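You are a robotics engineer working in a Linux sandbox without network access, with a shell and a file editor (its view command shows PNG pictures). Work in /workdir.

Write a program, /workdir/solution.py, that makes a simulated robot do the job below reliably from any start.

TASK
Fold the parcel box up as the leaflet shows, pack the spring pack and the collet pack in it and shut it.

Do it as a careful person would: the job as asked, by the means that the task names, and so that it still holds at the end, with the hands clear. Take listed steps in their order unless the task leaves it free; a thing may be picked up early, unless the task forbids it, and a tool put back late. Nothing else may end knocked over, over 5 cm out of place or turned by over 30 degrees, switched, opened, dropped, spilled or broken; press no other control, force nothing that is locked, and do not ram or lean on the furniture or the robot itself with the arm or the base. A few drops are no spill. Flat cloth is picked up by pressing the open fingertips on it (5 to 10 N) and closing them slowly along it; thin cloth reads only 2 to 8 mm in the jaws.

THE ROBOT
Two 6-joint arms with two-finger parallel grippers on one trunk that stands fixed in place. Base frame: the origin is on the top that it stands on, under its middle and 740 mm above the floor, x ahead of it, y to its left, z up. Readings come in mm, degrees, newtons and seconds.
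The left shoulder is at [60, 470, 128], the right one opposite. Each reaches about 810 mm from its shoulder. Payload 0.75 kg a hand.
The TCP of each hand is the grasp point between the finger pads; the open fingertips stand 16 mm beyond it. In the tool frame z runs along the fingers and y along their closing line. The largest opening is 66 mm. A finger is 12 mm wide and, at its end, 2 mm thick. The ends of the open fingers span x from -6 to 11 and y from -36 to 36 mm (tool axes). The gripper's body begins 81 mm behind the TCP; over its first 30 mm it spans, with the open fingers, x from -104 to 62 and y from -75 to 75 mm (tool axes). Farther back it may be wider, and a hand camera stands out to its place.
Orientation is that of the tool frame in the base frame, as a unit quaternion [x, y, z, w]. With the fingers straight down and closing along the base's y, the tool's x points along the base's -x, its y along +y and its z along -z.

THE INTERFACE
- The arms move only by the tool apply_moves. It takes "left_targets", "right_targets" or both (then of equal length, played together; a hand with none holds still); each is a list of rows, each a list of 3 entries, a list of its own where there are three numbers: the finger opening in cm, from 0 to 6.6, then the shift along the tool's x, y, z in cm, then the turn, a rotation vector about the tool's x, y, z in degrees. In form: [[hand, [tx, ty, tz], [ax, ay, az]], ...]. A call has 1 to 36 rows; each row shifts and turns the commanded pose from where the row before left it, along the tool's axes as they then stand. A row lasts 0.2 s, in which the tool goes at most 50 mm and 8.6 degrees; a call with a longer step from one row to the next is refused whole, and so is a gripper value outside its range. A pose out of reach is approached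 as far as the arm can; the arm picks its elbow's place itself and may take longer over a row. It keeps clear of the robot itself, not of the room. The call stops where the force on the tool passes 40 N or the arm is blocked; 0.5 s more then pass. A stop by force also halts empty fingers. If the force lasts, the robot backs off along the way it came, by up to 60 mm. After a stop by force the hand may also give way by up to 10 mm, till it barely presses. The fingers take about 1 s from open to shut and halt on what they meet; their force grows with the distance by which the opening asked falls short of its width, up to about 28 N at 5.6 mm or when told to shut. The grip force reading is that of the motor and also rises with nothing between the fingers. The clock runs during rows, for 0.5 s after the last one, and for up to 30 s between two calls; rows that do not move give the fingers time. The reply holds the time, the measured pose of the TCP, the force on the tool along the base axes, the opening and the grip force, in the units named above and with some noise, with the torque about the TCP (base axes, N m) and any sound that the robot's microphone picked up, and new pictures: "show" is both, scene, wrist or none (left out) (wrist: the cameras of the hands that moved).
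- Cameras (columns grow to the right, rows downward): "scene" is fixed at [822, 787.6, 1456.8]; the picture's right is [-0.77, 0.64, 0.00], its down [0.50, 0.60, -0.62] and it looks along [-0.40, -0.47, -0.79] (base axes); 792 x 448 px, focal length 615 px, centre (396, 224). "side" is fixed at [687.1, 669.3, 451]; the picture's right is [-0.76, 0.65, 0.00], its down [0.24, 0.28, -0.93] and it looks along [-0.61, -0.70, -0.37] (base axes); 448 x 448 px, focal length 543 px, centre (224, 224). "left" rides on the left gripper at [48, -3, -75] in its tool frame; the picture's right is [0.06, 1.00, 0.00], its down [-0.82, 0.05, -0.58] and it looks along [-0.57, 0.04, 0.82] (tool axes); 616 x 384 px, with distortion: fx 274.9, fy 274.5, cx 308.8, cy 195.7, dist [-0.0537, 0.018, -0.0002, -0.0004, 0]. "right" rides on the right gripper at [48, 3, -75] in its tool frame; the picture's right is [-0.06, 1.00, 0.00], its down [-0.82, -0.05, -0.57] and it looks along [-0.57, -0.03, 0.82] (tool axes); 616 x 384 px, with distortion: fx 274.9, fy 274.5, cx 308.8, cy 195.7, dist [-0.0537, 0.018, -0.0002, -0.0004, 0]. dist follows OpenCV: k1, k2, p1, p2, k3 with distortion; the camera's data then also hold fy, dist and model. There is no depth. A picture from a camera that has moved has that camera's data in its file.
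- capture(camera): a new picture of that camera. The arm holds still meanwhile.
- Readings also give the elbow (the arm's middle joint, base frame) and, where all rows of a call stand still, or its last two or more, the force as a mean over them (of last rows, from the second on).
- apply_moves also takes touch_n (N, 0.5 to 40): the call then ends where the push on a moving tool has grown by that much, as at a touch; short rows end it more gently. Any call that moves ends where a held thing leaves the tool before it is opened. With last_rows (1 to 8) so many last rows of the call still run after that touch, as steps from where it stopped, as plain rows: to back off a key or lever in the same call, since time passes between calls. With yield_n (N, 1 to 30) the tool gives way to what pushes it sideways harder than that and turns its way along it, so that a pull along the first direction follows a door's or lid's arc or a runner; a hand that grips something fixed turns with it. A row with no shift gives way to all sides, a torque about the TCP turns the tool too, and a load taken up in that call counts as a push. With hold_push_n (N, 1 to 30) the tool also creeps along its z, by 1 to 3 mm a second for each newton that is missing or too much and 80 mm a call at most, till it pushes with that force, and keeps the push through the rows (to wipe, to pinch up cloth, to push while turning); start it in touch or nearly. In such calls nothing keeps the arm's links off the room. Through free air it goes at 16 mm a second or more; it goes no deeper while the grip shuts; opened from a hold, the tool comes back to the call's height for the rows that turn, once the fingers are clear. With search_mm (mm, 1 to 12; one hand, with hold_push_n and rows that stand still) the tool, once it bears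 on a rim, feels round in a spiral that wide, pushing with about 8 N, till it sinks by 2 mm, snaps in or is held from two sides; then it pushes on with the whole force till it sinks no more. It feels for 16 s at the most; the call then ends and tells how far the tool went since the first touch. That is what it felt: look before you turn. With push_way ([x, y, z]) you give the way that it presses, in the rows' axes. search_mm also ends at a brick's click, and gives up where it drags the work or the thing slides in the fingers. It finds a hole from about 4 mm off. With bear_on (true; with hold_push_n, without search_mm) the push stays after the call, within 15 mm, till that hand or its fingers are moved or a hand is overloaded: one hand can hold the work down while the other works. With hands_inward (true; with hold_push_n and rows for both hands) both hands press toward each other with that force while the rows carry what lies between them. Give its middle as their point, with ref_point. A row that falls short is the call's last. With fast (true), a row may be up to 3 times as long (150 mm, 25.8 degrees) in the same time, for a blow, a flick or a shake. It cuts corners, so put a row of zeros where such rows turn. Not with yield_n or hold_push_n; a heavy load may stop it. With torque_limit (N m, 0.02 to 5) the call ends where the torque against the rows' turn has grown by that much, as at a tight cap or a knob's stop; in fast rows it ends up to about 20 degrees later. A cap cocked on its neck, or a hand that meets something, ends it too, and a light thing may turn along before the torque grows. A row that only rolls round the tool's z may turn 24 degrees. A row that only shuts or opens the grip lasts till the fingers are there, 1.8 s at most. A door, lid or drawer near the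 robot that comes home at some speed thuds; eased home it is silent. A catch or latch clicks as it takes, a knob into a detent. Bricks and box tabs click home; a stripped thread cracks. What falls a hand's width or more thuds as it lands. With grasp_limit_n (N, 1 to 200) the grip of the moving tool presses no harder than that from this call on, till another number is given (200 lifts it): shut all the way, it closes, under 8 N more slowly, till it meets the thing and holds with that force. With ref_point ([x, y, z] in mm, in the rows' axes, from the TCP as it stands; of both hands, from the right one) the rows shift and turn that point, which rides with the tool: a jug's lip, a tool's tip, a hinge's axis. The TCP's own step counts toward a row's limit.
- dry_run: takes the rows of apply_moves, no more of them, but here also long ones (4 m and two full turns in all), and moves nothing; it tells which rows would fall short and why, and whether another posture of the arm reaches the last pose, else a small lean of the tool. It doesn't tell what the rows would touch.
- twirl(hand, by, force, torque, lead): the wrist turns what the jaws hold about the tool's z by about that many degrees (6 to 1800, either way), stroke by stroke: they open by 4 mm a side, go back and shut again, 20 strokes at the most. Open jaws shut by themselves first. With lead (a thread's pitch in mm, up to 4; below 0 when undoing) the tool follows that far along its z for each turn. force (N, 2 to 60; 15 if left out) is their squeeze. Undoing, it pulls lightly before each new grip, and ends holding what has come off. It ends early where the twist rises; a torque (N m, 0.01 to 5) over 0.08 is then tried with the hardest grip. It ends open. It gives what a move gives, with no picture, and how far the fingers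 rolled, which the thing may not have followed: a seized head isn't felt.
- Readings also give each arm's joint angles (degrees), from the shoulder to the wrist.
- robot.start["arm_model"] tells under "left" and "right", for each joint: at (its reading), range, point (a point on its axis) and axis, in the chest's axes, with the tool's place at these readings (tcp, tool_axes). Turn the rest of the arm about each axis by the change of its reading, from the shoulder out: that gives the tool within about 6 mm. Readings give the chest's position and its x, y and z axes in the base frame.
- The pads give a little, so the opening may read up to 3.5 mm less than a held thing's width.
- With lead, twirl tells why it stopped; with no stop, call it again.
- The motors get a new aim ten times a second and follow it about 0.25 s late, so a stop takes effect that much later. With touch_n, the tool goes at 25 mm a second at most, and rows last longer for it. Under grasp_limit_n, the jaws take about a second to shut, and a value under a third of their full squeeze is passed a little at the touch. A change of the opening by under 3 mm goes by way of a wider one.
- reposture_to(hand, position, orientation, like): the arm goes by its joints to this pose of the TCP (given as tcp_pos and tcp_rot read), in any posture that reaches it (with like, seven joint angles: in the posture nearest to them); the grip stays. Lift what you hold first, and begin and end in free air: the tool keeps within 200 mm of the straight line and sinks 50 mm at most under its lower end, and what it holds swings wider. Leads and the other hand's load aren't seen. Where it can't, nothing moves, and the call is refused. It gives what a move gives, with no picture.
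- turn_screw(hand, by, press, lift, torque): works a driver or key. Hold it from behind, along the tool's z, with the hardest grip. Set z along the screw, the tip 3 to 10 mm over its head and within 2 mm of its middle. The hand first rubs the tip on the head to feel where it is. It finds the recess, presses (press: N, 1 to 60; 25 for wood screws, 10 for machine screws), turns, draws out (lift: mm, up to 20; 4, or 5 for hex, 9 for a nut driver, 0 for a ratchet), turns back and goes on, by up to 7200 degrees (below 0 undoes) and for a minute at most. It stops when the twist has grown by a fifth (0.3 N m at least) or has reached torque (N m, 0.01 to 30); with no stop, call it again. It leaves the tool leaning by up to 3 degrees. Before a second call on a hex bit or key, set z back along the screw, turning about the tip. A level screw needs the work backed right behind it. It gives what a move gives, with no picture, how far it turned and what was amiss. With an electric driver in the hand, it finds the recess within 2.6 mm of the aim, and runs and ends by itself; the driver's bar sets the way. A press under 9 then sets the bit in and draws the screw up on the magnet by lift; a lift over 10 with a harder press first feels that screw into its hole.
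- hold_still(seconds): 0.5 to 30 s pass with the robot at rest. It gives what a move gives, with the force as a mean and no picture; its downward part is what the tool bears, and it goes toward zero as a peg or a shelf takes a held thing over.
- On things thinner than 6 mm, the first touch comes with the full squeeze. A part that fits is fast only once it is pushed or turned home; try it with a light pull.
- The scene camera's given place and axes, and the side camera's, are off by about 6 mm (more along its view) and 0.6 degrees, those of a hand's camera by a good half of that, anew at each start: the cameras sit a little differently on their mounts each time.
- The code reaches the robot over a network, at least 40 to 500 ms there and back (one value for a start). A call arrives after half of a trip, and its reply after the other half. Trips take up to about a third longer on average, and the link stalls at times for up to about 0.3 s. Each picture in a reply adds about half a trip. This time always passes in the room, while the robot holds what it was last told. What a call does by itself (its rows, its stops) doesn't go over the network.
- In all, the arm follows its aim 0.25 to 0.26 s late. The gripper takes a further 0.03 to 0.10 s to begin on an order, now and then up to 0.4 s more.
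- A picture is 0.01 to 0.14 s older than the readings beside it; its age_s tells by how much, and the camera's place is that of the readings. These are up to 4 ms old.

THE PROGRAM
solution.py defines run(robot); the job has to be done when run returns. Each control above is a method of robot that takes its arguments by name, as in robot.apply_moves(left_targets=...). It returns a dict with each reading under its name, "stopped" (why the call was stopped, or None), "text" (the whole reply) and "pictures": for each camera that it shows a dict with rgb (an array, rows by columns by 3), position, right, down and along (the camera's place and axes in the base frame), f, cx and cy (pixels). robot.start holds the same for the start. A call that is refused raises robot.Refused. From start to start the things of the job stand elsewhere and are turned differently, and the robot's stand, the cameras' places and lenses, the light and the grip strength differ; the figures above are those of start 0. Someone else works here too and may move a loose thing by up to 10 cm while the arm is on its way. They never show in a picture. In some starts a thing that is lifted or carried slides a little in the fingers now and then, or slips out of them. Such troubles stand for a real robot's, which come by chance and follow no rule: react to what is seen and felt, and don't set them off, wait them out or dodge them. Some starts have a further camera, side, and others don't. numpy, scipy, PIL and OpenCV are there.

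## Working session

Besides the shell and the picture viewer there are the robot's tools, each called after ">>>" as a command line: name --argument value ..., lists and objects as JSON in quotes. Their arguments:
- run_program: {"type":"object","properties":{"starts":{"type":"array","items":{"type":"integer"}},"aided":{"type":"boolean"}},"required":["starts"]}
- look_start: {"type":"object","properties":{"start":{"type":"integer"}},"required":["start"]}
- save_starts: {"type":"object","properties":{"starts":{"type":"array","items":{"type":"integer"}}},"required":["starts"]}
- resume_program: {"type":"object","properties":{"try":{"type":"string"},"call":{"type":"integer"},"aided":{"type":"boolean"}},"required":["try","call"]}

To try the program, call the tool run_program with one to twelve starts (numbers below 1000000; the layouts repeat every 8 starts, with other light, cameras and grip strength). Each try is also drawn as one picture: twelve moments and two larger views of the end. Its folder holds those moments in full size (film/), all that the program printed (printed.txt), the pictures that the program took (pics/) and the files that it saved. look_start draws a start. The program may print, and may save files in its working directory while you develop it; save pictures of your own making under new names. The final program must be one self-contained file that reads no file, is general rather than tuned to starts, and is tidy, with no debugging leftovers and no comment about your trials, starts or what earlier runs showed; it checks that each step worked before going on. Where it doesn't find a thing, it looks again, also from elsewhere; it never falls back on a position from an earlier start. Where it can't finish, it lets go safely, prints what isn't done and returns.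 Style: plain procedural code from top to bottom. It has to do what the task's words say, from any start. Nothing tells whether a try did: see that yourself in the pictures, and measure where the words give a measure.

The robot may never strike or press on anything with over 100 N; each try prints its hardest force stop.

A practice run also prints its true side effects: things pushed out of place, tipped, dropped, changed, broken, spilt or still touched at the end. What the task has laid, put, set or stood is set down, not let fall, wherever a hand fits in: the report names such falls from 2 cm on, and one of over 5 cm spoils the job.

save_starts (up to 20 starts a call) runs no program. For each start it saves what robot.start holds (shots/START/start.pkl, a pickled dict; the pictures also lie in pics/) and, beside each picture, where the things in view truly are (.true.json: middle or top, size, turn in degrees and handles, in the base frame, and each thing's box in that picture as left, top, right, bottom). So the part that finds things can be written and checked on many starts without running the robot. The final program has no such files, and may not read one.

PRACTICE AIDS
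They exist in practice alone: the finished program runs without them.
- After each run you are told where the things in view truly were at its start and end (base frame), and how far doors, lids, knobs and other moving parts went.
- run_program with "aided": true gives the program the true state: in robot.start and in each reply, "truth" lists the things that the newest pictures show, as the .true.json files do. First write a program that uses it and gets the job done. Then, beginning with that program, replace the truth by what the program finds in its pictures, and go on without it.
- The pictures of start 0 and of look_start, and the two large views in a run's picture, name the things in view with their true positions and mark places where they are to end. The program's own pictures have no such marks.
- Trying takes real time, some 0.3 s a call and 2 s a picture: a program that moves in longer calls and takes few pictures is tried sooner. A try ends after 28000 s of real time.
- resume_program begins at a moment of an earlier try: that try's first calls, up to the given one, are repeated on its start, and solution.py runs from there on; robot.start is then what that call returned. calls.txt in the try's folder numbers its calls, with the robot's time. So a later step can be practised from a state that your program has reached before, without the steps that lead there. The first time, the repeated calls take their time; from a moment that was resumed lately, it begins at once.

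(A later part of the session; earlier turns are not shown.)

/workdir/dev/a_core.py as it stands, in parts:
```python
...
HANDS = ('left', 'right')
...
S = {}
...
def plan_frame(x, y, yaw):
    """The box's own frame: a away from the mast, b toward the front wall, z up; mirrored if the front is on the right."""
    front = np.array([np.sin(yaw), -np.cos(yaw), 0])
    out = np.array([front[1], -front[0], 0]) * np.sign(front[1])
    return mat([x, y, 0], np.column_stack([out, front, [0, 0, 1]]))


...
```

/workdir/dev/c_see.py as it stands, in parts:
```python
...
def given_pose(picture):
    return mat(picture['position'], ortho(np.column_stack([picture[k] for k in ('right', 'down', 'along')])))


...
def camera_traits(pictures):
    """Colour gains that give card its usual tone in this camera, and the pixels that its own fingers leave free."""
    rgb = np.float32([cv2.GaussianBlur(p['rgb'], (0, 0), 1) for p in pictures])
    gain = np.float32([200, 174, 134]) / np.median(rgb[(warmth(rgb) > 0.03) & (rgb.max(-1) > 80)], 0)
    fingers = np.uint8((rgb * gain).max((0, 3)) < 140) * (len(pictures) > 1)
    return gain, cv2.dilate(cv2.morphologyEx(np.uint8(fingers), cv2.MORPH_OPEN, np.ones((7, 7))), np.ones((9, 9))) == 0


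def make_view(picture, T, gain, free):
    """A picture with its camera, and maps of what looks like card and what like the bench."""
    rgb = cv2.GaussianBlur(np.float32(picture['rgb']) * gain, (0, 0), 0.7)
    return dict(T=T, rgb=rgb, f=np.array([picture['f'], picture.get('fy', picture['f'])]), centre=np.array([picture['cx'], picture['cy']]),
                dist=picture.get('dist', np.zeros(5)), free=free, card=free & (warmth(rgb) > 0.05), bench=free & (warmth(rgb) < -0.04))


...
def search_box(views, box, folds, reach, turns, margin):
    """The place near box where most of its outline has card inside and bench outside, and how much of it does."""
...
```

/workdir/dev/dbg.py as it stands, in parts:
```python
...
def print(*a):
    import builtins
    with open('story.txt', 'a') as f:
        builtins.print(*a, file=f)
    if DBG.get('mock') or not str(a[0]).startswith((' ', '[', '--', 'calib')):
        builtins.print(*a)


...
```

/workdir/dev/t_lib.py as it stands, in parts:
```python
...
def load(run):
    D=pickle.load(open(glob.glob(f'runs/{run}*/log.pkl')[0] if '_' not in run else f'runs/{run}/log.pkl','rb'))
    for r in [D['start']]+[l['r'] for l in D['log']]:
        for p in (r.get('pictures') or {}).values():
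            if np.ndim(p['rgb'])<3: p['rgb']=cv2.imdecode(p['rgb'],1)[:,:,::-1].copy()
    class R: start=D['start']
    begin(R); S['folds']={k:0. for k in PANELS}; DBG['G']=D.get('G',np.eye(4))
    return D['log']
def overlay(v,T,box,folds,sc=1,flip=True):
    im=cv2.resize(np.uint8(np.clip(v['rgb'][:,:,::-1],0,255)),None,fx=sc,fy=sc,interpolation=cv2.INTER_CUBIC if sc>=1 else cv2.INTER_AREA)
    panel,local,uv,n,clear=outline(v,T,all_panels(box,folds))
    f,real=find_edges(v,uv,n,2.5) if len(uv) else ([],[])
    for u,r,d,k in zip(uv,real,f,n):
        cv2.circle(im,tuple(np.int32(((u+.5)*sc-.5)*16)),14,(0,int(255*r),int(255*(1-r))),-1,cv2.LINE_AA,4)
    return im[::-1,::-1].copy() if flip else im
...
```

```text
STUCK packing the spring pack keeps going wrong

start 76: the program ran to its end; ended at 1097 s after 401 calls; force stops 0; side effects: none; picture: runs/078_start76/film.png
truly, at the start (base frame, mm): parcel box middle [203.0, -36.0, 2.0], turned -164.0 degrees; spring pack middle [49.0, 296.0, 9.0], turned 148.0 degrees; parcel box inside top [203.0, -37.0, 3.0], turned -164.0 degrees; collet pack middle [267.0, 272.0, 9.0], turned 178.0 degrees; parcel box left side middle [316.0, -3.0, 2.0], turned to 0.0 degrees (shut 90.0, open 0.0); parcel box left front ear middle [282.0, 115.0, 2.0], turned to -0.0 degrees (shut 90.0, open 0.0); parcel box front wall middle [169.0, 83.0, 2.0], turned to -0.0 degrees (shut 90.0, open 0.0); parcel box left back ear middle [350.0, -120.0, 2.0], turned to 0.0 degrees (shut 90.0, open 0.0); parcel box wall top middle [160.0, 111.0, 2.0], turned to -0.0 degrees (shut 90.0, open 0.0); parcel box back wall middle [237.0, -154.0, 2.0], turned to -0.0 degrees (shut 90.0, open 0.0); parcel box inner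 wall middle [152.0, 140.0, 2.0], turned to -0.0 degrees (shut 90.0, open 0.0); parcel box right side middle [89.0, -69.0, 2.0], turned to 0.0 degrees (shut 90.0, open 0.0); parcel box right front ear middle [55.0, 49.0, 2.0], turned to -0.0 degrees (shut 90.0, open 0.0); parcel box right back ear middle [124.0, -186.0, 2.0], turned to 0.0 degrees (shut 90.0, open 0.0); parcel box left lid wing middle [375.0, -241.0, 2.0], turned to 0.0 degrees (shut 90.0, open 0.0); parcel box lid middle [270.0, -267.0, 2.0], turned to -0.0 degrees (shut 90.0, open 0.0)
truly, at the end (base frame, mm): parcel box middle [234.0, 81.0, 2.0], turned -178.0 degrees; spring pack middle [233.0, 48.0, 12.0], turned -177.0 degrees; parcel box inside top [234.0, 80.0, 3.0], turned -178.0 degrees; collet pack middle [234.0, 115.0, 12.0], turned -177.0 degrees; parcel box wall top middle [230.0, 175.0, 55.0], turned to 84.1 degrees (shut 90.0, open 0.0); parcel box front wall middle [230.0, 178.0, 28.0], turned to 89.5 degrees (shut 90.0, open 0.0); parcel box inner wall middle [230.0, 171.0, 29.0], turned to 95.1 degrees (shut 90.0, open 0.0); parcel box left front ear middle [292.0, 177.0, 28.0], turned to 89.6 degrees (shut 90.0, open 0.0); parcel box lid flap middle [230.0, 168.0, 26.0], turned to 88.8 degrees (shut 90.0, open 0.0); parcel box back wall middle [237.0, -15.0, 28.0], turned to 90.5 degrees (shut 90.0, open 0.0); parcel box left back ear middle [300.0, -9.0, 28.0], turned to 90.0 degrees (shut 90.0, open 0.0); parcel box right front ear middle [168.0, 172.0, 28.0], turned to 89.6 degrees (shut 90.0, open 0.0); parcel box right back ear middle [175.0, -14.0, 28.0], turned to 90.0 degrees (shut 90.0, open 0.0); parcel box lid middle [234.0, 77.0, 51.0], turned to 91.5 degrees (shut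 90.0, open 0.0); parcel box left lid wing middle [321.0, 83.0, 30.0], turned to 88.0 degrees (shut 90.0, open 0.0); parcel box left side middle [325.0, 85.0, 28.0], turned to 89.4 degrees (shut 90.0, open 0.0)
truly, parts that move: parcel box left side turns from 90 (shut) to 0 (open) degrees: 0 at the start, 0 to 91.5 on the way, 89.4 at the end; parcel box left front ear turns from 90 (shut) to 0 (open) degrees: -0 at the start, -1.2 to 140 on the way, 89.6 at the end; parcel box front wall turns from 90 (shut) to 0 (open) degrees: -0 at the start, -1.2 to 95.8 on the way, 89.5 at the end; parcel box left back ear turns from 90 (shut) to 0 (open) degrees: 0 at the start, -1.4 to 139.2 on the way, 90 at the end; parcel box wall top turns from 90 (shut) to 0 (open) degrees: -0 at the start, -0.5 to 97.4 on the way, 84.1 at the end; parcel box back wall turns from 90 (shut) to 0 (open) degrees: -0 at the start, -0.3 to 90.5 on the way, 90.5 at the end; parcel box inner wall turns from 90 (shut) to 0 (open) degrees: -0 at the start, -0 to 100.3 on the way, 95.1 at the end; parcel box right side turns from 90 (shut) to 0 (open) degrees: 0 at the start, 0 to 91.5 on the way, 89.4 at the end
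ASTRAY left (np.float64(6.03415188726138), np.float64(0.5582020422316891))
ASTRAY left (np.float64(7.130442562878019), np.float64(0.565702650183614))
ASTRAY right (np.float64(8.106492157610445), np.float64(0.5983752803009901))
ASTRAY right (np.float64(6.318244218643193), np.float64(0.5556828167487952))
DONE

start 77: the program ran to its end; ended at 1125 s after 412 calls; force stops 0; side effects: none; picture: runs/078_start77/film.png
truly, at the start (base frame, mm): parcel box middle [212.0, 14.0, 2.0], turned -169.0 degrees; spring pack middle [4.0, 331.0, 9.0], turned 149.0 degrees; parcel box inside top [212.0, 12.0, 3.0], turned -169.0 degrees; collet pack middle [189.0, 345.0, 9.0], turned -164.0 degrees; parcel box lid flap middle [280.0, -334.0, 2.0], turned to 0.0 degrees (shut 90.0, open 0.0); parcel box left lid wing middle [364.0, -206.0, 2.0], turned to 0.0 degrees (shut 90.0, open 0.0); parcel box inner wall middle [177.0, 193.0, 2.0], turned to -0.0 degrees (shut 90.0, open 0.0); parcel box lid middle [258.0, -223.0, 2.0], turned to 0.0 degrees (shut 90.0, open 0.0); parcel box left front ear middle [304.0, 157.0, 2.0], turned to -0.0 degrees (shut 90.0, open 0.0); parcel box wall top middle [182.0, 164.0, 2.0], turned to -0.0 degrees (shut 90.0, open 0.0); parcel box front wall middle [188.0, 135.0, 2.0], turned to -0.0 degrees (shut 90.0, open 0.0); parcel box right lid wing middle [153.0, -247.0, 2.0], turned to 0.0 degrees (shut 90.0, open 0.0); parcel box right front ear middle [72.0, 111.0, 2.0], turned to -0.0 degrees (shut 90.0, open 0.0); parcel box left side middle [328.0, 36.0, 2.0], turned to 0.0 degrees (shut 90.0, open 0.0); parcel box left back ear middle [351.0, -84.0, 2.0], turned to 0.0 degrees (shut 90.0, open 0.0); parcel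 box back wall middle [235.0, -107.0, 2.0], turned to -0.0 degrees (shut 90.0, open 0.0)
truly, at the end (base frame, mm): parcel box middle [236.0, 74.0, 2.0], turned -176.0 degrees; spring pack middle [237.0, 40.0, 12.0], turned -174.0 degrees; parcel box inside top [236.0, 73.0, 3.0], turned -176.0 degrees; collet pack middle [233.0, 108.0, 12.0], turned -175.0 degrees; parcel box wall top middle [229.0, 168.0, 55.0], turned to 84.8 degrees (shut 90.0, open 0.0); parcel box front wall middle [229.0, 171.0, 28.0], turned to 89.5 degrees (shut 90.0, open 0.0); parcel box inner wall middle [229.0, 164.0, 29.0], turned to 94.4 degrees (shut 90.0, open 0.0); parcel box left front ear middle [291.0, 172.0, 28.0], turned to 89.6 degrees (shut 90.0, open 0.0); parcel box back wall middle [243.0, -22.0, 28.0], turned to 90.5 degrees (shut 90.0, open 0.0); parcel box lid flap middle [230.0, 161.0, 28.0], turned to 89.3 degrees (shut 90.0, open 0.0); parcel box left back ear middle [305.0, -14.0, 28.0], turned to 90.0 degrees (shut 90.0, open 0.0); parcel box right front ear middle [167.0, 163.0, 28.0], turned to 89.6 degrees (shut 90.0, open 0.0); parcel box right back ear middle [180.0, -23.0, 28.0], turned to 90.0 degrees (shut 90.0, open 0.0); parcel box lid middle [236.0, 70.0, 52.0], turned to 91.0 degrees (shut 90.0, open 0.0); parcel box left lid wing middle [323.0, 79.0, 31.0], turned to 88.0 degrees (shut 90.0, open 0.0); parcel box left side middle [327.0, 81.0, 28.0], turned to 89.4 degrees (shut 90.0, open 0.0)
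truly, parts that move: parcel box lid flap turns from 90 (shut) to 0 (open) degrees: 0 at the start, -8.7 to 118.2 on the way, 89.3 at the end; parcel box left lid wing turns from 90 (shut) to 0 (open) degrees: 0 at the start, 0 to 108.4 on the way, 88 at the end; parcel box inner wall turns from 90 (shut) to 0 (open) degrees: -0 at the start, -0 to 100 on the way, 94.4 at the end; parcel box lid turns from 90 (shut) to 0 (open) degrees: 0 at the start, -1.9 to 91 on the way, 91 at the end; parcel box left front ear turns from 90 (shut) to 0 (open) degrees: -0 at the start, -1 to 139.5 on the way, 89.6 at the end; parcel box wall top turns from 90 (shut) to 0 (open) degrees: -0 at the start, -0.3 to 97.8 on the way, 84.8 at the end; parcel box front wall turns from 90 (shut) to 0 (open) degrees: -0 at the start, -1.5 to 94.3 on the way, 89.5 at the end; parcel box right lid wing turns from 90 (shut) to 0 (open) degrees: 0 at the start, 0 to 107.6 on the way, 88 at the end
Trouble with the far side wall: the finger does not find the slit beside the ear.
DONE

start 78: the program ran to its end; ended at 978 s after 384 calls; force stops 0; side effects: none; picture: runs/078_start78/film.png
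truly, at the start (base frame, mm): parcel box middle [201.0, 37.0, 2.0], turned -166.0 degrees; spring pack middle [-2.0, 275.0, 9.0], turned 139.0 degrees; parcel box inside top [202.0, 35.0, 3.0], turned -166.0 degrees; collet pack middle [223.0, 327.0, 9.0], turned 151.0 degrees; parcel box left side middle [316.0, 65.0, 2.0], turned to 0.0 degrees (shut 90.0, open 0.0); parcel box left back ear middle [345.0, -54.0, 2.0], turned to 0.0 degrees (shut 90.0, open 0.0); parcel box back wall middle [230.0, -83.0, 2.0], turned to -0.0 degrees (shut 90.0, open 0.0); parcel box left front ear middle [287.0, 184.0, 2.0], turned to -0.0 degrees (shut 90.0, open 0.0); parcel box front wall middle [172.0, 157.0, 2.0], turned to -0.0 degrees (shut 90.0, open 0.0); parcel box left lid wing middle [364.0, -175.0, 2.0], turned to 0.0 degrees (shut 90.0, open 0.0); parcel box right side middle [86.0, 9.0, 2.0], turned to 0.0 degrees (shut 90.0, open 0.0); parcel box lid middle [258.0, -197.0, 2.0], turned to 0.0 degrees (shut 90.0, open 0.0); parcel box right back ear middle [116.0, -110.0, 2.0], turned to 0.0 degrees (shut 90.0, open 0.0); parcel box wall top middle [165.0, 186.0, 2.0], turned to -0.0 degrees (shut 90.0, open 0.0); parcel box inner wall middle [158.0, 214.0, 2.0], turned to -0.0 degrees (shut 90.0, open 0.0); parcel box right front ear middle [57.0, 128.0, 2.0], turned to -0.0 degrees (shut 90.0, open 0.0)
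truly, at the end (base frame, mm): parcel box middle [238.0, 77.0, 2.0], turned -173.0 degrees; parcel box inside top [238.0, 75.0, 3.0], turned -173.0 degrees; collet pack middle [235.0, 110.0, 12.0], turned -173.0 degrees; parcel box wall top middle [227.0, 170.0, 55.0], turned to 84.2 degrees (shut 90.0, open 0.0); parcel box front wall middle [226.0, 173.0, 28.0], turned to 89.5 degrees (shut 90.0, open 0.0); parcel box inner wall middle [227.0, 166.0, 29.0], turned to 95.0 degrees (shut 90.0, open 0.0); parcel box left front ear middle [289.0, 177.0, 28.0], turned to 89.6 degrees (shut 90.0, open 0.0); parcel box back wall middle [249.0, -19.0, 28.0], turned to 90.5 degrees (shut 90.0, open 0.0); parcel box lid flap middle [228.0, 163.0, 28.0], turned to 89.3 degrees (shut 90.0, open 0.0); parcel box left back ear middle [311.0, -8.0, 28.0], turned to 90.0 degrees (shut 90.0, open 0.0); parcel box right front ear middle [165.0, 163.0, 28.0], turned to 89.6 degrees (shut 90.0, open 0.0); parcel box right back ear middle [187.0, -23.0, 28.0], turned to 90.0 degrees (shut 90.0, open 0.0); parcel box lid middle [238.0, 73.0, 52.0], turned to 91.0 degrees (shut 90.0, open 0.0); parcel box left lid wing middle [325.0, 86.0, 31.0], turned to 88.0 degrees (shut 90.0, open 0.0); parcel box left side middle [329.0, 88.0, 28.0], turned to 89.4 degrees (shut 90.0, open 0.0); parcel box right lid wing middle [151.0, 65.0, 31.0], turned to 88.0 degrees (shut 90.0, open 0.0)
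truly, parts that move: parcel box left side turns from 90 (shut) to 0 (open) degrees: 0 at the start, 0 to 91.5 on the way, 89.4 at the end; parcel box left back ear turns from 90 (shut) to 0 (open) degrees: 0 at the start, -1.7 to 138.5 on the way, 90 at the end; parcel box back wall turns from 90 (shut) to 0 (open) degrees: -0 at the start, -0.4 to 90.5 on the way, 90.5 at the end; parcel box left front ear turns from 90 (shut) to 0 (open) degrees: -0 at the start, -1.2 to 139.9 on the way, 89.6 at the end; parcel box front wall turns from 90 (shut) to 0 (open) degrees: -0 at the start, -1.1 to 93.4 on the way, 89.5 at the end; parcel box left lid wing turns from 90 (shut) to 0 (open) degrees: 0 at the start, -0.1 to 108.7 on the way, 88 at the end; parcel box right side turns from 90 (shut) to 0 (open) degrees: 0 at the start, 0 to 91.5 on the way, 89.4 at the end; parcel box lid turns from 90 (shut) to 0 (open) degrees: 0 at the start, -2.2 to 91 on the way, 91 at the end
DONE

start 79: the program ran to its end; ended at 930 s after 359 calls; force stops 0; side effects: none; picture: runs/078_start79/film.png
truly, at the start (base frame, mm): parcel box middle [158.0, 7.0, 2.0], turned -3.0 degrees; spring pack middle [270.0, -292.0, 9.0], turned -15.0 degrees; parcel box inside top [158.0, 8.0, 3.0], turned -3.0 degrees; collet pack middle [35.0, -340.0, 9.0], turned 22.0 degrees; parcel box right side middle [276.0, 1.0, 2.0], turned to 0.0 degrees (shut 90.0, open 0.0); leaflet middle [475.0, -22.0, 133.0], turned -86.0 degrees; parcel box right front ear middle [270.0, -121.0, 2.0], turned to -0.0 degrees (shut 90.0, open 0.0); parcel box right back ear middle [281.0, 124.0, 2.0], turned to 0.0 degrees (shut 90.0, open 0.0); parcel box front wall middle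 [152.0, -116.0, 2.0], turned to -0.0 degrees (shut 90.0, open 0.0); parcel box back wall middle [163.0, 130.0, 2.0], turned to -0.0 degrees (shut 90.0, open 0.0); parcel box wall top middle [151.0, -146.0, 2.0], turned to -0.0 degrees (shut 90.0, open 0.0); parcel box inner wall middle [150.0, -176.0, 2.0], turned to -0.0 degrees (shut 90.0, open 0.0); parcel box right lid wing middle [276.0, 246.0, 2.0], turned to 0.0 degrees (shut 90.0, open 0.0); parcel box left side middle [40.0, 12.0, 2.0], turned to 0.0 degrees (shut 90.0, open 0.0); parcel box lid middle [168.0, 248.0, 2.0], turned to 0.0 degrees (shut 90.0, open 0.0); parcel box left front ear middle [34.0, -111.0, 2.0], turned to -0.0 degrees (shut 90.0, open 0.0)
truly, at the end (base frame, mm): parcel box middle [235.0, -73.0, 2.0], turned -5.0 degrees; spring pack middle [238.0, -39.0, 12.0], turned -5.0 degrees; parcel box inside top [235.0, -72.0, 3.0], turned -5.0 degrees; collet pack middle [230.0, -107.0, 12.0], turned -5.0 degrees; parcel box wall top middle [227.0, -167.0, 55.0], turned to 83.3 degrees (shut 90.0, open 0.0); parcel box front wall middle [227.0, -170.0, 28.0], turned to 89.5 degrees (shut 90.0, open 0.0); parcel box inner wall middle [228.0, -163.0, 29.0], turned to 95.9 degrees (shut 90.0, open 0.0); parcel box right front ear middle [289.0, -172.0, 28.0], turned to 89.6 degrees (shut 90.0, open 0.0); parcel box lid flap middle [228.0, -160.0, 27.0], turned to 89.1 degrees (shut 90.0, open 0.0); parcel box back wall middle [243.0, 23.0, 28.0], turned to 90.4 degrees (shut 90.0, open 0.0); parcel box right back ear middle [305.0, 14.0, 28.0], turned to 90.0 degrees (shut 90.0, open 0.0); parcel box left front ear middle [165.0, -161.0, 28.0], turned to 89.6 degrees (shut 90.0, open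 0.0); parcel box left back ear middle [180.0, 25.0, 28.0], turned to 90.0 degrees (shut 90.0, open 0.0); parcel box lid middle [235.0, -69.0, 52.0], turned to 91.2 degrees (shut 90.0, open 0.0); parcel box right lid wing middle [323.0, -79.0, 31.0], turned to 88.0 degrees (shut 90.0, open 0.0); parcel box right side middle [326.0, -81.0, 28.0], turned to 89.4 degrees (shut 90.0, open 0.0)
truly, parts that move: parcel box right side turns from 90 (shut) to 0 (open) degrees: 0 at the start, 0 to 91.5 on the way, 89.4 at the end; parcel box right front ear turns from 90 (shut) to 0 (open) degrees: -0 at the start, -0.8 to 140.3 on the way, 89.6 at the end; parcel box right back ear turns from 90 (shut) to 0 (open) degrees: 0 at the start, -0.8 to 138.5 on the way, 90 at the end; parcel box front wall turns from 90 (shut) to 0 (open) degrees: -0 at the start, -0.4 to 97.3 on the way, 89.5 at the end; parcel box back wall turns from 90 (shut) to 0 (open) degrees: -0 at the start, -0.8 to 90.5 on the way, 90.4 at the end; parcel box wall top turns from 90 (shut) to 0 (open) degrees: -0 at the start, -0.5 to 97.1 on the way, 83.3 at the end; parcel box inner wall turns from 90 (shut) to 0 (open) degrees: -0 at the start, -0 to 110.8 on the way, 95.9 at the end; parcel box right lid wing turns from 90 (shut) to 0 (open) degrees: 0 at the start, 0 to 108.8 on the way, 88 at the end
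DONE

start 80: the program ran to its end; ended at 977 s after 357 calls; force stops 0; side effects: none; picture: runs/078_start80/film.png
truly, at the start (base frame, mm): parcel box middle [166.0, -2.0, 2.0], turned 174.0 degrees; spring pack middle [79.0, 306.0, 9.0], turned -155.0 degrees; parcel box inside top [165.0, -4.0, 3.0], turned 174.0 degrees; collet pack middle [216.0, 252.0, 9.0], turned 161.0 degrees; parcel box left lid wing middle [249.0, -256.0, 2.0], turned to 0.0 degrees (shut 90.0, open 0.0); parcel box lid flap middle [130.0, -355.0, 2.0], turned to 0.0 degrees (shut 90.0, open 0.0); parcel box lid middle [142.0, -242.0, 2.0], turned to 0.0 degrees (shut 90.0, open 0.0); parcel box inner wall middle [184.0, 180.0, 2.0], turned to -0.0 degrees (shut 90.0, open 0.0); parcel box left back ear middle [271.0, -136.0, 2.0], turned to 0.0 degrees (shut 90.0, open 0.0); parcel box left front ear middle [295.0, 108.0, 2.0], turned to -0.0 degrees (shut 90.0, open 0.0); parcel box wall top middle [181.0, 150.0, 2.0], turned to -0.0 degrees (shut 90.0, open 0.0); parcel box front wall middle [178.0, 121.0, 2.0], turned to -0.0 degrees (shut 90.0, open 0.0)
truly, at the end (base frame, mm): parcel box middle [232.0, 76.0, 2.0], turned -180.0 degrees; spring pack middle [233.0, 43.0, 12.0], turned 180.0 degrees; parcel box inside top [232.0, 74.0, 3.0], turned -180.0 degrees; collet pack middle [233.0, 111.0, 12.0], turned -180.0 degrees; parcel box wall top middle [231.0, 169.0, 55.0], turned to 84.2 degrees (shut 90.0, open 0.0); parcel box front wall middle [231.0, 173.0, 28.0], turned to 89.5 degrees (shut 90.0, open 0.0); parcel box inner wall middle [231.0, 166.0, 29.0], turned to 95.0 degrees (shut 90.0, open 0.0); parcel box back wall middle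 [233.0, -20.0, 28.0], turned to 90.5 degrees (shut 90.0, open 0.0); parcel box left front ear middle [294.0, 170.0, 28.0], turned to 89.6 degrees (shut 90.0, open 0.0); parcel box lid flap middle [231.0, 162.0, 27.0], turned to 89.1 degrees (shut 90.0, open 0.0); parcel box left back ear middle [295.0, -17.0, 28.0], turned to 90.0 degrees (shut 90.0, open 0.0); parcel box right front ear middle [169.0, 169.0, 28.0], turned to 89.6 degrees (shut 90.0, open 0.0); parcel box right back ear middle [170.0, -18.0, 28.0], turned to 90.0 degrees (shut 90.0, open 0.0); parcel box lid middle [232.0, 71.0, 52.0], turned to 91.2 degrees (shut 90.0, open 0.0); parcel box left lid wing middle [320.0, 75.0, 31.0], turned to 88.0 degrees (shut 90.0, open 0.0); parcel box left side middle [324.0, 77.0, 28.0], turned to 89.4 degrees (shut 90.0, open 0.0)
truly, parts that move: parcel box left lid wing turns from 90 (shut) to 0 (open) degrees: 0 at the start, -0.2 to 108.1 on the way, 88 at the end; parcel box lid flap turns from 90 (shut) to 0 (open) degrees: 0 at the start, -11.4 to 128.5 on the way, 89.1 at the end; parcel box lid turns from 90 (shut) to 0 (open) degrees: 0 at the start, -2.2 to 91.2 on the way, 91.2 at the end; parcel box inner wall turns from 90 (shut) to 0 (open) degrees: -0 at the start, -0 to 99.8 on the way, 95 at the end; parcel box left back ear turns from 90 (shut) to 0 (open) degrees: 0 at the start, -1.4 to 139.5 on the way, 90 at the end; parcel box left front ear turns from 90 (shut) to 0 (open) degrees: -0 at the start, -1.3 to 139.3 on the way, 89.6 at the end; parcel box wall top turns from 90 (shut) to 0 (open) degrees: -0 at the start, -0.4 to 97.5 on the way, 84.2 at the end; parcel box front wall turns from 90 (shut) to 0 (open) degrees: -0 at the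 start, -0.5 to 97.3 on the way, 89.5 at the end
DONE

start 81: the program ran to its end; ended at 975 s after 378 calls; force stops 0; side effects: none; picture: runs/078_start81/film.png
truly, at the start (base frame, mm): parcel box middle [255.0, -3.0, 2.0], turned -167.0 degrees; spring pack middle [13.0, 286.0, 9.0], turned 165.0 degrees; parcel box inside top [255.0, -5.0, 3.0], turned -167.0 degrees; collet pack middle [231.0, 302.0, 9.0], turned -177.0 degrees; parcel box lid flap middle [337.0, -348.0, 2.0], turned to 0.0 degrees (shut 90.0, open 0.0); parcel box lid middle [311.0, -238.0, 2.0], turned to 0.0 degrees (shut 90.0, open 0.0); parcel box left lid wing middle [417.0, -216.0, 2.0], turned to 0.0 degrees (shut 90.0, open 0.0); parcel box right lid wing middle [207.0, -266.0, 2.0], turned to 0.0 degrees (shut 90.0, open 0.0); parcel box left front ear middle [341.0, 144.0, 2.0], turned to -0.0 degrees (shut 90.0, open 0.0); parcel box inner wall middle [212.0, 174.0, 2.0], turned to -0.0 degrees (shut 90.0, open 0.0); parcel box wall top middle [219.0, 146.0, 2.0], turned to -0.0 degrees (shut 90.0, open 0.0); parcel box front wall middle [226.0, 117.0, 2.0], turned to -0.0 degrees (shut 90.0, open 0.0); parcel box back wall middle [283.0, -123.0, 2.0], turned to -0.0 degrees (shut 90.0, open 0.0); parcel box left back ear middle [398.0, -95.0, 2.0], turned to 0.0 degrees (shut 90.0, open 0.0); parcel box right back ear middle [169.0, -150.0, 2.0], turned to 0.0 degrees (shut 90.0, open 0.0); parcel box left side middle [370.0, 24.0, 2.0], turned to 0.0 degrees (shut 90.0, open 0.0)
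truly, at the end (base frame, mm): parcel box middle [239.0, 74.0, 2.0], turned -175.0 degrees; spring pack middle [240.0, 42.0, 12.0], turned -175.0 degrees; parcel box inside top [239.0, 72.0, 3.0], turned -175.0 degrees; collet pack middle [237.0, 108.0, 12.0], turned -174.0 degrees; parcel box wall top middle [230.0, 167.0, 55.0], turned to 84.2 degrees (shut 90.0, open 0.0); parcel box front wall middle [230.0, 170.0, 28.0], turned to 89.5 degrees (shut 90.0, open 0.0); parcel box inner wall middle [231.0, 163.0, 29.0], turned to 95.0 degrees (shut 90.0, open 0.0); parcel box back wall middle [248.0, -22.0, 28.0], turned to 90.5 degrees (shut 90.0, open 0.0); parcel box lid flap middle [231.0, 160.0, 28.0], turned to 89.5 degrees (shut 90.0, open 0.0); parcel box left front ear middle [292.0, 173.0, 28.0], turned to 89.6 degrees (shut 90.0, open 0.0); parcel box left back ear middle [310.0, -13.0, 28.0], turned to 90.0 degrees (shut 90.0, open 0.0); parcel box right front ear middle [168.0, 161.0, 28.0], turned to 89.6 degrees (shut 90.0, open 0.0); parcel box right back ear middle [185.0, -25.0, 28.0], turned to 90.0 degrees (shut 90.0, open 0.0); parcel box lid middle [239.0, 70.0, 53.0], turned to 90.8 degrees (shut 90.0, open 0.0); parcel box left lid wing middle [326.0, 81.0, 32.0], turned to 88.0 degrees (shut 90.0, open 0.0); parcel box left side middle [330.0, 83.0, 28.0], turned to 89.3 degrees (shut 90.0, open 0.0)
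truly, parts that move: parcel box lid flap turns from 90 (shut) to 0 (open) degrees: 0 at the start, -11.6 to 126.8 on the way, 89.5 at the end; parcel box lid turns from 90 (shut) to 0 (open) degrees: 0 at the start, -2 to 90.8 on the way, 90.8 at the end; parcel box left lid wing turns from 90 (shut) to 0 (open) degrees: 0 at the start, 0 to 108.9 on the way, 88 at the end; parcel box right lid wing turns from 90 (shut) to 0 (open) degrees: 0 at the start, 0 to 108.7 on the way, 88 at the end; parcel box left front ear turns from 90 (shut) to 0 (open) degrees: -0 at the start, -1.1 to 138.6 on the way, 89.6 at the end; parcel box inner wall turns from 90 (shut) to 0 (open) degrees: -0 at the start, -0 to 100.4 on the way, 95 at the end; parcel box wall top turns from 90 (shut) to 0 (open) degrees: -0 at the start, -0.5 to 97.7 on the way, 84.2 at the end; parcel box front wall turns from 90 (shut) to 0 (open) degrees: -0 at the start, -0.1 to 95.4 on the way, 89.5 at the end
DONE
```

```bash
cd /workdir
for s in 70 72 73 74 76 77 78 79 80 81; do echo $s; grep -A7 -e "-- 16" runs/078_start$s/story.txt | grep -E "squeezed|lowered|look" | cut -c1-150 | tail -3; done; cat runs/078_start71/story.txt | cut -c1-200
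```

```text
70
  squeezed [-6.1  3.9  6.7] t0 back=90 lid=22 w+=90 w-=100 [-87 126  14] [ 88 138  24] [ 28 142  -2]
  lowered  [-7.2  3.7  9.2] t4 back=90 lid=60 w+=96 w-=104 [-79 132  16] [ 94 136  20] [ 35 144  -8]
[348] t=902 look q0.59 [231.3  69.1] err[-0.4  0.6 -0.1] moved[3.6 3.9 6.6] back:90/88 lid:61/63 w+:87/87 w-:87/87 | lid=63 w+=87 w-=87
72
  squeezed [-6.4  5.7  5.7] t0 back=90 lid=22 w+=98 w-=99 [-87 125  14] [ 86 139  24] [ 26 143  -3]
  lowered  [-5.9  7.7  7. ] t4 back=90 lid=59 w+=98 w-=102 [-80 128  17] [ 93 136  22] [ 33 144  -7]
[345] t=962 look q0.50 [234.8  71. ] err[-0.3  0.1  0.1] moved[4.1 7.5 4.6] back:90/89 lid:60/61 w+:87/87 w-:87/87 | w+=87 w-=87
73
  squeezed [-7.7  5.3  6.2] t0 back=90 lid=21 w+=93 w-=100 [-87 126  15] [ 88 140  23] [ 28 144  -3]
  lowered  [-7.9  5.5  8.1] t4 back=90 lid=60 w+=95 w-=103 [-78 131  16] [ 94 138  18] [ 35 145 -10]
[369] t=1006 look q0.65 [233.   72.4] err[-0.8  0.9  0. ] moved[5.3 5.6 5.6] back:90/88 lid:60/62 w+:87/87 w-:87/87 | w+=87 w-=87
74
  squeezed [-5.1  3.   4.6] t0 back=90 lid=23 w+=94 w-=98 [-88 124  12] [ 87 140  25] [ 28 142  -3]
  lowered  [-5.1  5.6  6. ] t3 back=90 lid=59 w+=100 w-=102 [-82 127  18] [ 91 139  24] [ 32 145  -5]
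[339] t=864 look q0.46 [230.7  71.7] err[ 0.7  0.4 -0.1] moved[3.5 5.1 3.8] back:90/90 lid:61/61 w+:87/87 w-:87/87 | w+=87 w-=87
76
  squeezed [-5.2  7.   5.4] t0 back=90 lid=22 w+=94 w-=99 [-89 124  13] [ 87 141  23] [ 27 145  -4]
  lowered  [-6.2  6.1  6.8] t4 back=90 lid=61 w+=97 w-=102 [-80 129  14] [ 93 138  19] [ 34 145 -10]
[388] t=1061 look q0.55 [233.4  72. ] err[-0.6  0.2 -0.1] moved[4.3 6.1 4.4] back:90/88 lid:62/64 w+:87/87 w-:87/87 | lid=64 w+=87 w-=87
77
  squeezed [-6.8  3.2  5.4] t0 back=89 lid=22 w+=92 w-=100 [-87 125  15] [ 88 142  24] [ 28 146  -3]
  lowered  [-7.1  2.2  7.2] t4 back=89 lid=60 w+=97 w-=102 [-80 131  18] [ 94 141  22] [ 34 148  -7]
[399] t=1091 look q0.49 [231.   67.2] err[-0.   0.3 -0.1] moved[4.4 2.2 5.1] back:90/90 lid:61/61 w+:87/87 w-:87/87 | w+=87 w-=87
78
  squeezed [-6.6  6.9  7.3] t0 back=89 lid=22 w+=93 w-=101 [-87 126  15] [ 87 138  23] [ 27 143  -2]
  lowered  [-5.9  4.9  9.9] t4 back=89 lid=59 w+=97 w-=104 [-78 133  22] [ 94 136  23] [ 35 146  -4]
[371] t=946 look q0.50 [233.   72.2] err[-0.1  0.4  0. ] moved[6.3 6.1 7.3] back:90/89 lid:60/61 w+:87/87 w-:87/87 | w+=87 w-=87
79
  squeezed [-7.9  2.9  6.5] t0 back=90 lid=22 w+=88 w-=101 [-86 127  16] [ 90 140  23] [ 29 144  -3]
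  lowered  [-7.9  1.5  8.6] t5 back=90 lid=61 w+=92 w-=103 [-78 135  16] [ 96 138  20] [ 37 146  -8]
[346] t=898 look q0.63 [234.8 -63.3] err[-0.1 -0.  -0. ] moved[5.  2.1 5.6] back:90/90 lid:62/62 w+:87/87 w-:87/87 | w+=87 w-=87
80
  squeezed [-0.3  0.5  1.7] t0 back=90 lid=24 w+=105 w-=94 [-90 126   5] [ 82 144  28] [ 23 145  -3]
  lowered  [-0.8  6.4  2.3] t1 back=90 lid=58 w+=107 w-=99 [-86 122  12] [ 83 143  28] [ 24 146  -3]
[344] t=943 look q0.45 [232.8  69.8] err[ 0. -0.  0.] moved[3.6 5.4 1.1] back:90/90 lid:61/60 w+:87/87 w-:87/87 | lid=60 w+=87 w-=87
81
  squeezed [-6.   6.3  6.1] t0 back=90 lid=22 w+=94 w-=99 [-88 125  15] [ 87 140  24] [ 26 143  -3]
  lowered  [-6.6  6.6  7.5] t3 back=90 lid=57 w+=98 w-=102 [-81 128  23] [ 92 138  25] [ 33 146  -3]
[365] t=943 look q0.60 [234.2  71.2] err[-0.7  1.   0.1] moved[4.6 6.2 5.3] back:90/90 lid:60/60 w+:87/87 w-:87/87 | w+=87 w-=87
Trouble with the survey: the views of the flat blank do not agree.
    in survey:1450
Trouble with the survey: the views of the flat blank do not agree.
    in survey:1450
Trouble with the survey: the views of the flat blank do not agree.
    in survey:1450
STUCK the flat blank cannot be made out
```

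```bash
cd /workdir; sed -n '1,114p' dev/c_see.py; sed -n '/^def camera_pose/,$p' dev/c_see.py
```

```text
# ---- Seeing ----

def make_rims():
    """A map of the flat blank's panels (1 mm a pixel), and points along their rims: panel, place, way out, cut or creased."""
    chart, rims = np.full((620, 320), 255, np.uint8), []
    for i, (name, (_, _, _, outline)) in enumerate(PANELS.items()):
        poly = np.array(outline, float)
        cv2.fillPoly(chart, [np.int32((poly + CHART) * 16)], i, shift=4)
        sense = np.sign(cv2.contourArea(np.float32(poly), True))
        for p, q in zip(poly, np.roll(poly, -1, 0)):
            length = np.linalg.norm(q - p)
            way = (q - p) / length
            creases = [n for n, (parent, point, out, _) in PANELS.items()
                       if parent and name in (n, parent) and np.abs((np.array([p, q]) - point) @ out).max() < 0.01]
            if length > 12 and name not in creases:
                rims += [[i, *(p + s * way), sense * way[1], -sense * way[0], not creases]
                         for s in np.linspace(3, length - 3, int(length / 5))]
    return chart, np.array(rims)


SURE = 0.45  # the support from which a fit of the box needs no further search
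CHART = np.array([160, 390])  # the box's middle on the map
MAP, RIMS = make_rims()


def all_panels(box, folds):
    return np.array([box @ panel_pose(name, folds) for name in PANELS])


def pixel(image, uv, outside=0):
    """The image's values at these pixels."""
    u, v = np.rint(uv[..., 0]).astype(int), np.rint(uv[..., 1]).astype(int)
    inside = (u >= 0) & (v >= 0) & (u < image.shape[1]) & (v < image.shape[0])
    return np.where(inside, image[v * inside, u * inside], outside)


def given_pose(picture):
    return mat(picture['position'], ortho(np.column_stack([picture[k] for k in ('right', 'down', 'along')])))


def warmth(rgb):
    """How much redder than blue a colour is: above 0 for card, below 0 for the bench."""
    return (rgb[..., 0] - rgb[..., 2]) / (rgb.sum(-1) + 30)


def camera_traits(pictures):
    """Colour gains that give card its usual tone in this camera, and the pixels that its own fingers leave free."""
    rgb = np.float32([cv2.GaussianBlur(p['rgb'], (0, 0), 1) for p in pictures])
    gain = np.float32([200, 174, 134]) / np.median(rgb[(warmth(rgb) > 0.03) & (rgb.max(-1) > 80)], 0)
    fingers = np.uint8((rgb * gain).max((0, 3)) < 140) * (len(pictures) > 1)
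    return gain, cv2.dilate(cv2.morphologyEx(np.uint8(fingers), cv2.MORPH_OPEN, np.ones((7, 7))), np.ones((9, 9))) == 0


def make_view(picture, T, gain, free):
    """A picture with its camera, and maps of what looks like card and what like the bench."""
    rgb = cv2.GaussianBlur(np.float32(picture['rgb']) * gain, (0, 0), 0.7)
    return dict(T=T, rgb=rgb, f=np.array([picture['f'], picture.get('fy', picture['f'])]), centre=np.array([picture['cx'], picture['cy']]),
                dist=picture.get('dist', np.zeros(5)), free=free, card=free & (warmth(rgb) > 0.05), bench=free & (warmth(rgb) < -0.04))


def project(view, T, points):
    """The pixels at which a camera at pose T shows these points."""
    p = (points - T[:3, 3]) @ T[:3, :3]
    x = p[..., :2] / np.maximum(p[..., 2:], 1)
    r = np.minimum((x * x).sum(-1, keepdims=True), 3)
    return view['centre'] + view['f'] * x * (1 + r * (view['dist'][0] + r * view['dist'][1]))


def depth_along(poses, eye, ways):
    """How far along each ray, in its own lengths, the first panel lies."""
    eyes, ways = np.einsum('pi,pij->pj', eye - poses[:, :3, 3], poses[:, :3, :3]), ways @ poses[:, :3, :3]
    t = (1.5 - eyes[:, 2:]) / np.where(np.abs(ways[..., 2]) > 1e-6, ways[..., 2], 1e-6)
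    hit = pixel(MAP, eyes[:, None, :2] + t[..., None] * ways[..., :2] + CHART, 255) == np.arange(len(poses))[:, None]
    return np.where(hit & (t > 0), t, np.inf).min(0)


def rim_points(poses, panel, local):
    return np.einsum('nij,nj->ni', poses[panel, :3, :3], local) + poses[panel, :3, 3]


def outline(view, T, poses, rims=RIMS):
    """The rim points that should show as edges: panel, place on it, pixel, way out in the picture, and whether no card lies beyond."""
    panel, eye, cut = rims[:, 0].astype(int), T[:3, 3], rims[:, 5] > 0
    middle, out = np.c_[rims[:, 1:3], np.full(len(rims), 1.5)], np.c_[rims[:, 3:5], np.zeros(len(rims))]
    sight = middle - np.einsum('pi,pij->pj', eye - poses[:, :3, 3], poses[:, :3, :3])[panel]
    aside = cross(cross(out, UP), sight)
    aside *= (np.sign((aside * out).sum(1)) / np.linalg.norm(aside, axis=1))[:, None]
    local = middle + 1.5 * np.where(cut[:, None], np.sign(aside) * UP, aside)
    points, ahead, beyond = (rim_points(poses, panel, p) for p in (local, local + cross(out, UP), local + 2.5 * aside))
    uv, distance = project(view, T, points), np.linalg.norm(sight, axis=1)
    normal = (project(view, T, ahead) - uv)[:, ::-1] * [1, -1]
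    normal *= (np.sign(((project(view, T, beyond) - uv) * normal).sum(1)) / (np.linalg.norm(normal, axis=1) + 1e-9))[:, None]
    before, behind = ((depth_along(poses, eye, p - eye) - 1) * distance for p in (points, beyond))
    keep = ((points - eye) @ T[:3, 2] > 30) & (pixel(view['free'], uv) > 0) & (before > -2) & (behind > np.where(cut, -2, 15))
    return panel[keep], local[keep], uv[keep], normal[keep], np.isinf(behind[keep])


def find_edges(view, uv, normal, width):
    """The likeliest edge of card along each normal, and how surely it is one (0 to 1)."""
    steps = np.arange(-width - 2.5, width + 2.6, 0.5)
    line = uv[:, None] + steps[:, None] * normal[:, None]
    rgb = np.mean([cv2.remap(view['rgb'], np.float32(line + s * normal[:, None, ::-1] * [1, -1]), None, cv2.INTER_LINEAR,
                             borderMode=cv2.BORDER_REPLICATE) for s in (-2, -1, 0, 1, 2)], 0)
    warm, change = warmth(rgb), (rgb[:, 3:-5] - rgb[:, 5:-3]) / (rgb[:, 4:-4].mean(2, keepdims=True) + 30)
    cooler = np.clip((warm[:, :-8] - warm[:, 8:] - 0.04) / 0.08, 0, 1) * (warm[:, 8:] < 0.05)
    strength = 2.5 * cooler * (change[..., 0] - change[..., 2]) + (1 - cooler) * np.abs(change.mean(2))
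    before, peak, after, steps = strength[:, :-2], strength[:, 1:-1], strength[:, 2:], steps[5:-5]
    sound = (peak >= np.maximum(before, after)) & (warm[:, :-10] > 0.05) & pixel(view['free'], line[:, 5:-5])
    best = np.arange(len(uv)), (peak * sound * (1 - 0.5 * (steps / width) ** 2)).argmax(1)
    shift = steps + 0.25 * (after - before) / np.maximum(2 * peak - before - after, 1e-3) * sound
    return shift[best], np.clip((peak * sound - 0.03) / 0.2, 0, 1)[best]

def camera_pose(h, q):
    return fk(S[h], q + S[h]['off'])[0] @ S[h]['mount']


def calibrate(shots, box):
    """Correct each arm's model from views (hand, joints, picture) of the flat blank; give the blank's place and how many views agree."""
    spread = np.r_[np.tile(np.r_[np.full(6, 0.035), 5, 5, 0.006, 0.006, 3, 3, 6, 0.006, 0.006, 0.006], 2), 100, 100, 0.5]

    def state(x):
        x = x * spread
        return {h: (y[:6], mat([*y[6:8], 0]) @ turned(S[h]['pt'][0] * [1, 1, 0], [*y[8:10], 0]),
                    S[h]['mount'] @ mat(y[10:13], rotm(y[13:])))
                for h, y in zip(HANDS, x[:32].reshape(2, 16))}, shifted(box, *x[32:])

    def camera(h, q, off, stand, mount):
        return stand @ fk(S[h], q + S[h]['off'] + off)[0] @ mount

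    def misses(x):
        arms, B = state(x)
        errors = [(inv(B @ T) @ camera(h, q, *arms[h]), L) for h, q, T, L in sights]
        return np.concatenate([L @ np.r_[D[:3, 3], rotv(D[:3, :3])] for D, L in errors] + [x])

    x = np.zeros(len(spread))
    for rough in (True, False):
        (arms, B), sights = state(x), []
        for h, q, picture in shots:
            view = make_view(picture, camera(h, q, *arms[h]), *S[h]['traits'])
            near = search_box([view], B, S['folds'], 64, np.arange(-9, 10, 1.5), 8)[1] if rough else B
            slack, widths = ((12, 4), (16, 12, 8, 6, 4, 3, 2, 2)) if rough else ((6, 1.2), (6, 4, 3, 2, 2))
            fit = fit_edges([view], near, S['folds'], {}, slack, widths)
            if fit['seen'] > 50:
                cover = fit['cover'][-6:, -6:] + np.diag(np.repeat([0.2, 0.001], 3) ** 2)
                sights.append((h, q, inv(near) @ fit['cameras'][0], np.linalg.cholesky(np.linalg.inv(cover)).T))
        result = least_squares(misses, least_squares(misses, x, loss='soft_l1').x, loss='cauchy', f_scale=2.5)
        x = result.x
    agree = [s[0] for s, miss in zip(sights, result.fun[:-len(x)].reshape(-1, 6)) if np.abs(miss).max() < 3]
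    S['dbg'] = result, sights  # DEBUG
    return (*state(x), min(agree.count(h) for h in HANDS))


def correct_arm(h, off, stand, mount):
    """Build the errors that were found into an arm's model."""
    A = S[h]
    A.update(off=A['off'] + off, goal=A['goal'] + off, mount=mount, pt=at(stand, A['pt']), ax=A['ax'] @ stand[:3, :3].T,
             lim=A['lim'] + np.c_[np.maximum(off, 0), np.minimum(off, 0)], **{k: stand @ A[k] for k in ('stand', 'T', 'cmd')})


def from_base(points):
    """The level way from the front hand's shoulder to these points."""
    return (points - S[S['F']]['pt'][0]) * [1, 1, 0]


def search_pack(view, name, centre, reach, cell, floor):
    """Where a pack shows, by its white label in a coloured rim or, upturned, by its plain outline: how clearly, and its pose.

    Up to half of its rim may be hidden by the arm's base."""
    length, strong, weak = PACKS[name]
    tint = np.log((view['rgb'][..., strong] + 10) / (view['rgb'][..., weak] + 10))
    maps = np.dstack([np.abs(tint) + (view['rgb'].max(2) < 90), tint]).astype(np.float32)
    grid = np.arange(-reach - 60, reach + 61, cell)
    plane = np.stack(np.meshgrid(grid, grid, [0]), -1)[:, :, 0]

    def along_sides(image, inset):
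        """For each place of the pack, the image's mean on strips so far inside its two ends and the halves of its two sides."""
        ends, sides = (cv2.blur(image, tuple(int(w / cell) | 1 for w in window)) for window in ((2, 30), (length / 3, 2)))
        return np.array([np.roll(ends, round(s * (length / 2 - inset) / cell), 1) for s in (1, -1)] +
                        [np.roll(sides, (round(s * (22.5 - inset) / cell), round(t * length / 4 / cell)), (0, 1))
                         for s in (1, -1) for t in (1, -1)])

    best = 0, None
    for yaw in np.radians(np.arange(0, 180, 2 * cell)):
        T = mat([*centre[:2], floor], rotm([0, 0, yaw]))
        top, foot = (cv2.remap(maps, np.float32(project(view, view['T'], at(T, plane) + z * UP)), None, cv2.INTER_LINEAR) for z in (18, 0))
        rim = along_sides(top[..., 1], 2.5)
        hidden = along_sides(np.float32(np.linalg.norm(from_base(at(T, plane)), axis=-1) < 72), 8) > 0.25
        label = np.where(hidden, 0.4 * (hidden.sum(0) < 4), rim - along_sides(top[..., 0], 8))
        around = np.minimum(along_sides(top[..., 1], -3), along_sides(foot[..., 1], -3))
        plain = np.minimum(rim, along_sides(foot[..., 1], 2.5)) - around.clip(0.3)
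        score = np.maximum(label.min(0) + 0.3 * label.mean(0), plain.min(0)) * (np.hypot(plane[..., 0], plane[..., 1]) <= reach)
        S['dbg'] = label.min(0).max(), plain.min(0).max()  # DEBUG
        if score.max() > best[0]:
            best = score.max(), T @ mat(plane.reshape(-1, 3)[score.argmax()])
    return best
```

```bash
cd /workdir; cat > dev/t_s71.py <<'E'
import sys; sys.path.insert(0,'dev')
from t_lib import *
run=sys.argv[1]
L=load(run)
sc=[l for l in L if 'scene' in (l['r'].get('pictures') or {})][0]['r']['pictures']['scene']
view=make_view(sc,given_pose(sc),*camera_traits([sc]))
finds=[search_box([view], plan_frame(210, 0, yaw), S['folds'], 150, range(-30, 31, 3), 10) for yaw in (0, np.pi)]
for sc_,B in finds: print(sc_,B[:2,3],np.degrees(np.arctan2(B[1,1],B[0,1])))
print('gain',camera_traits([sc])[0])
box=max(finds,key=lambda f:f[0])[1]
ims=[overlay(view,view['T'],box,S['folds'],1,False)]
m=np.uint8(np.dstack([view['bench'],view['card']*0,view['card']])*255); ims.append(m)
sh=[l for l in L if 'left' in (l['r'].get('pictures') or {})][:7]
for h in HANDS:
    ims+=[cv2.resize(l['r']['pictures'][h]['rgb'][:,:,::-1],None,fx=.64,fy=.58) for l in sh[1:5:3]]
a=np.hstack(ims[:2]); b=np.hstack(ims[2:]); b=cv2.copyMakeBorder(b,0,0,0,a.shape[1]-b.shape[1],0)
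cv2.imwrite('m.png',np.vstack([a,b]))
E
python3 dev/t_s71.py 078_start71
```

```text
8 [270. -90.] -99.0
9 [330.  70.] 87.0
gain [1.2 1.1 1. ]
```

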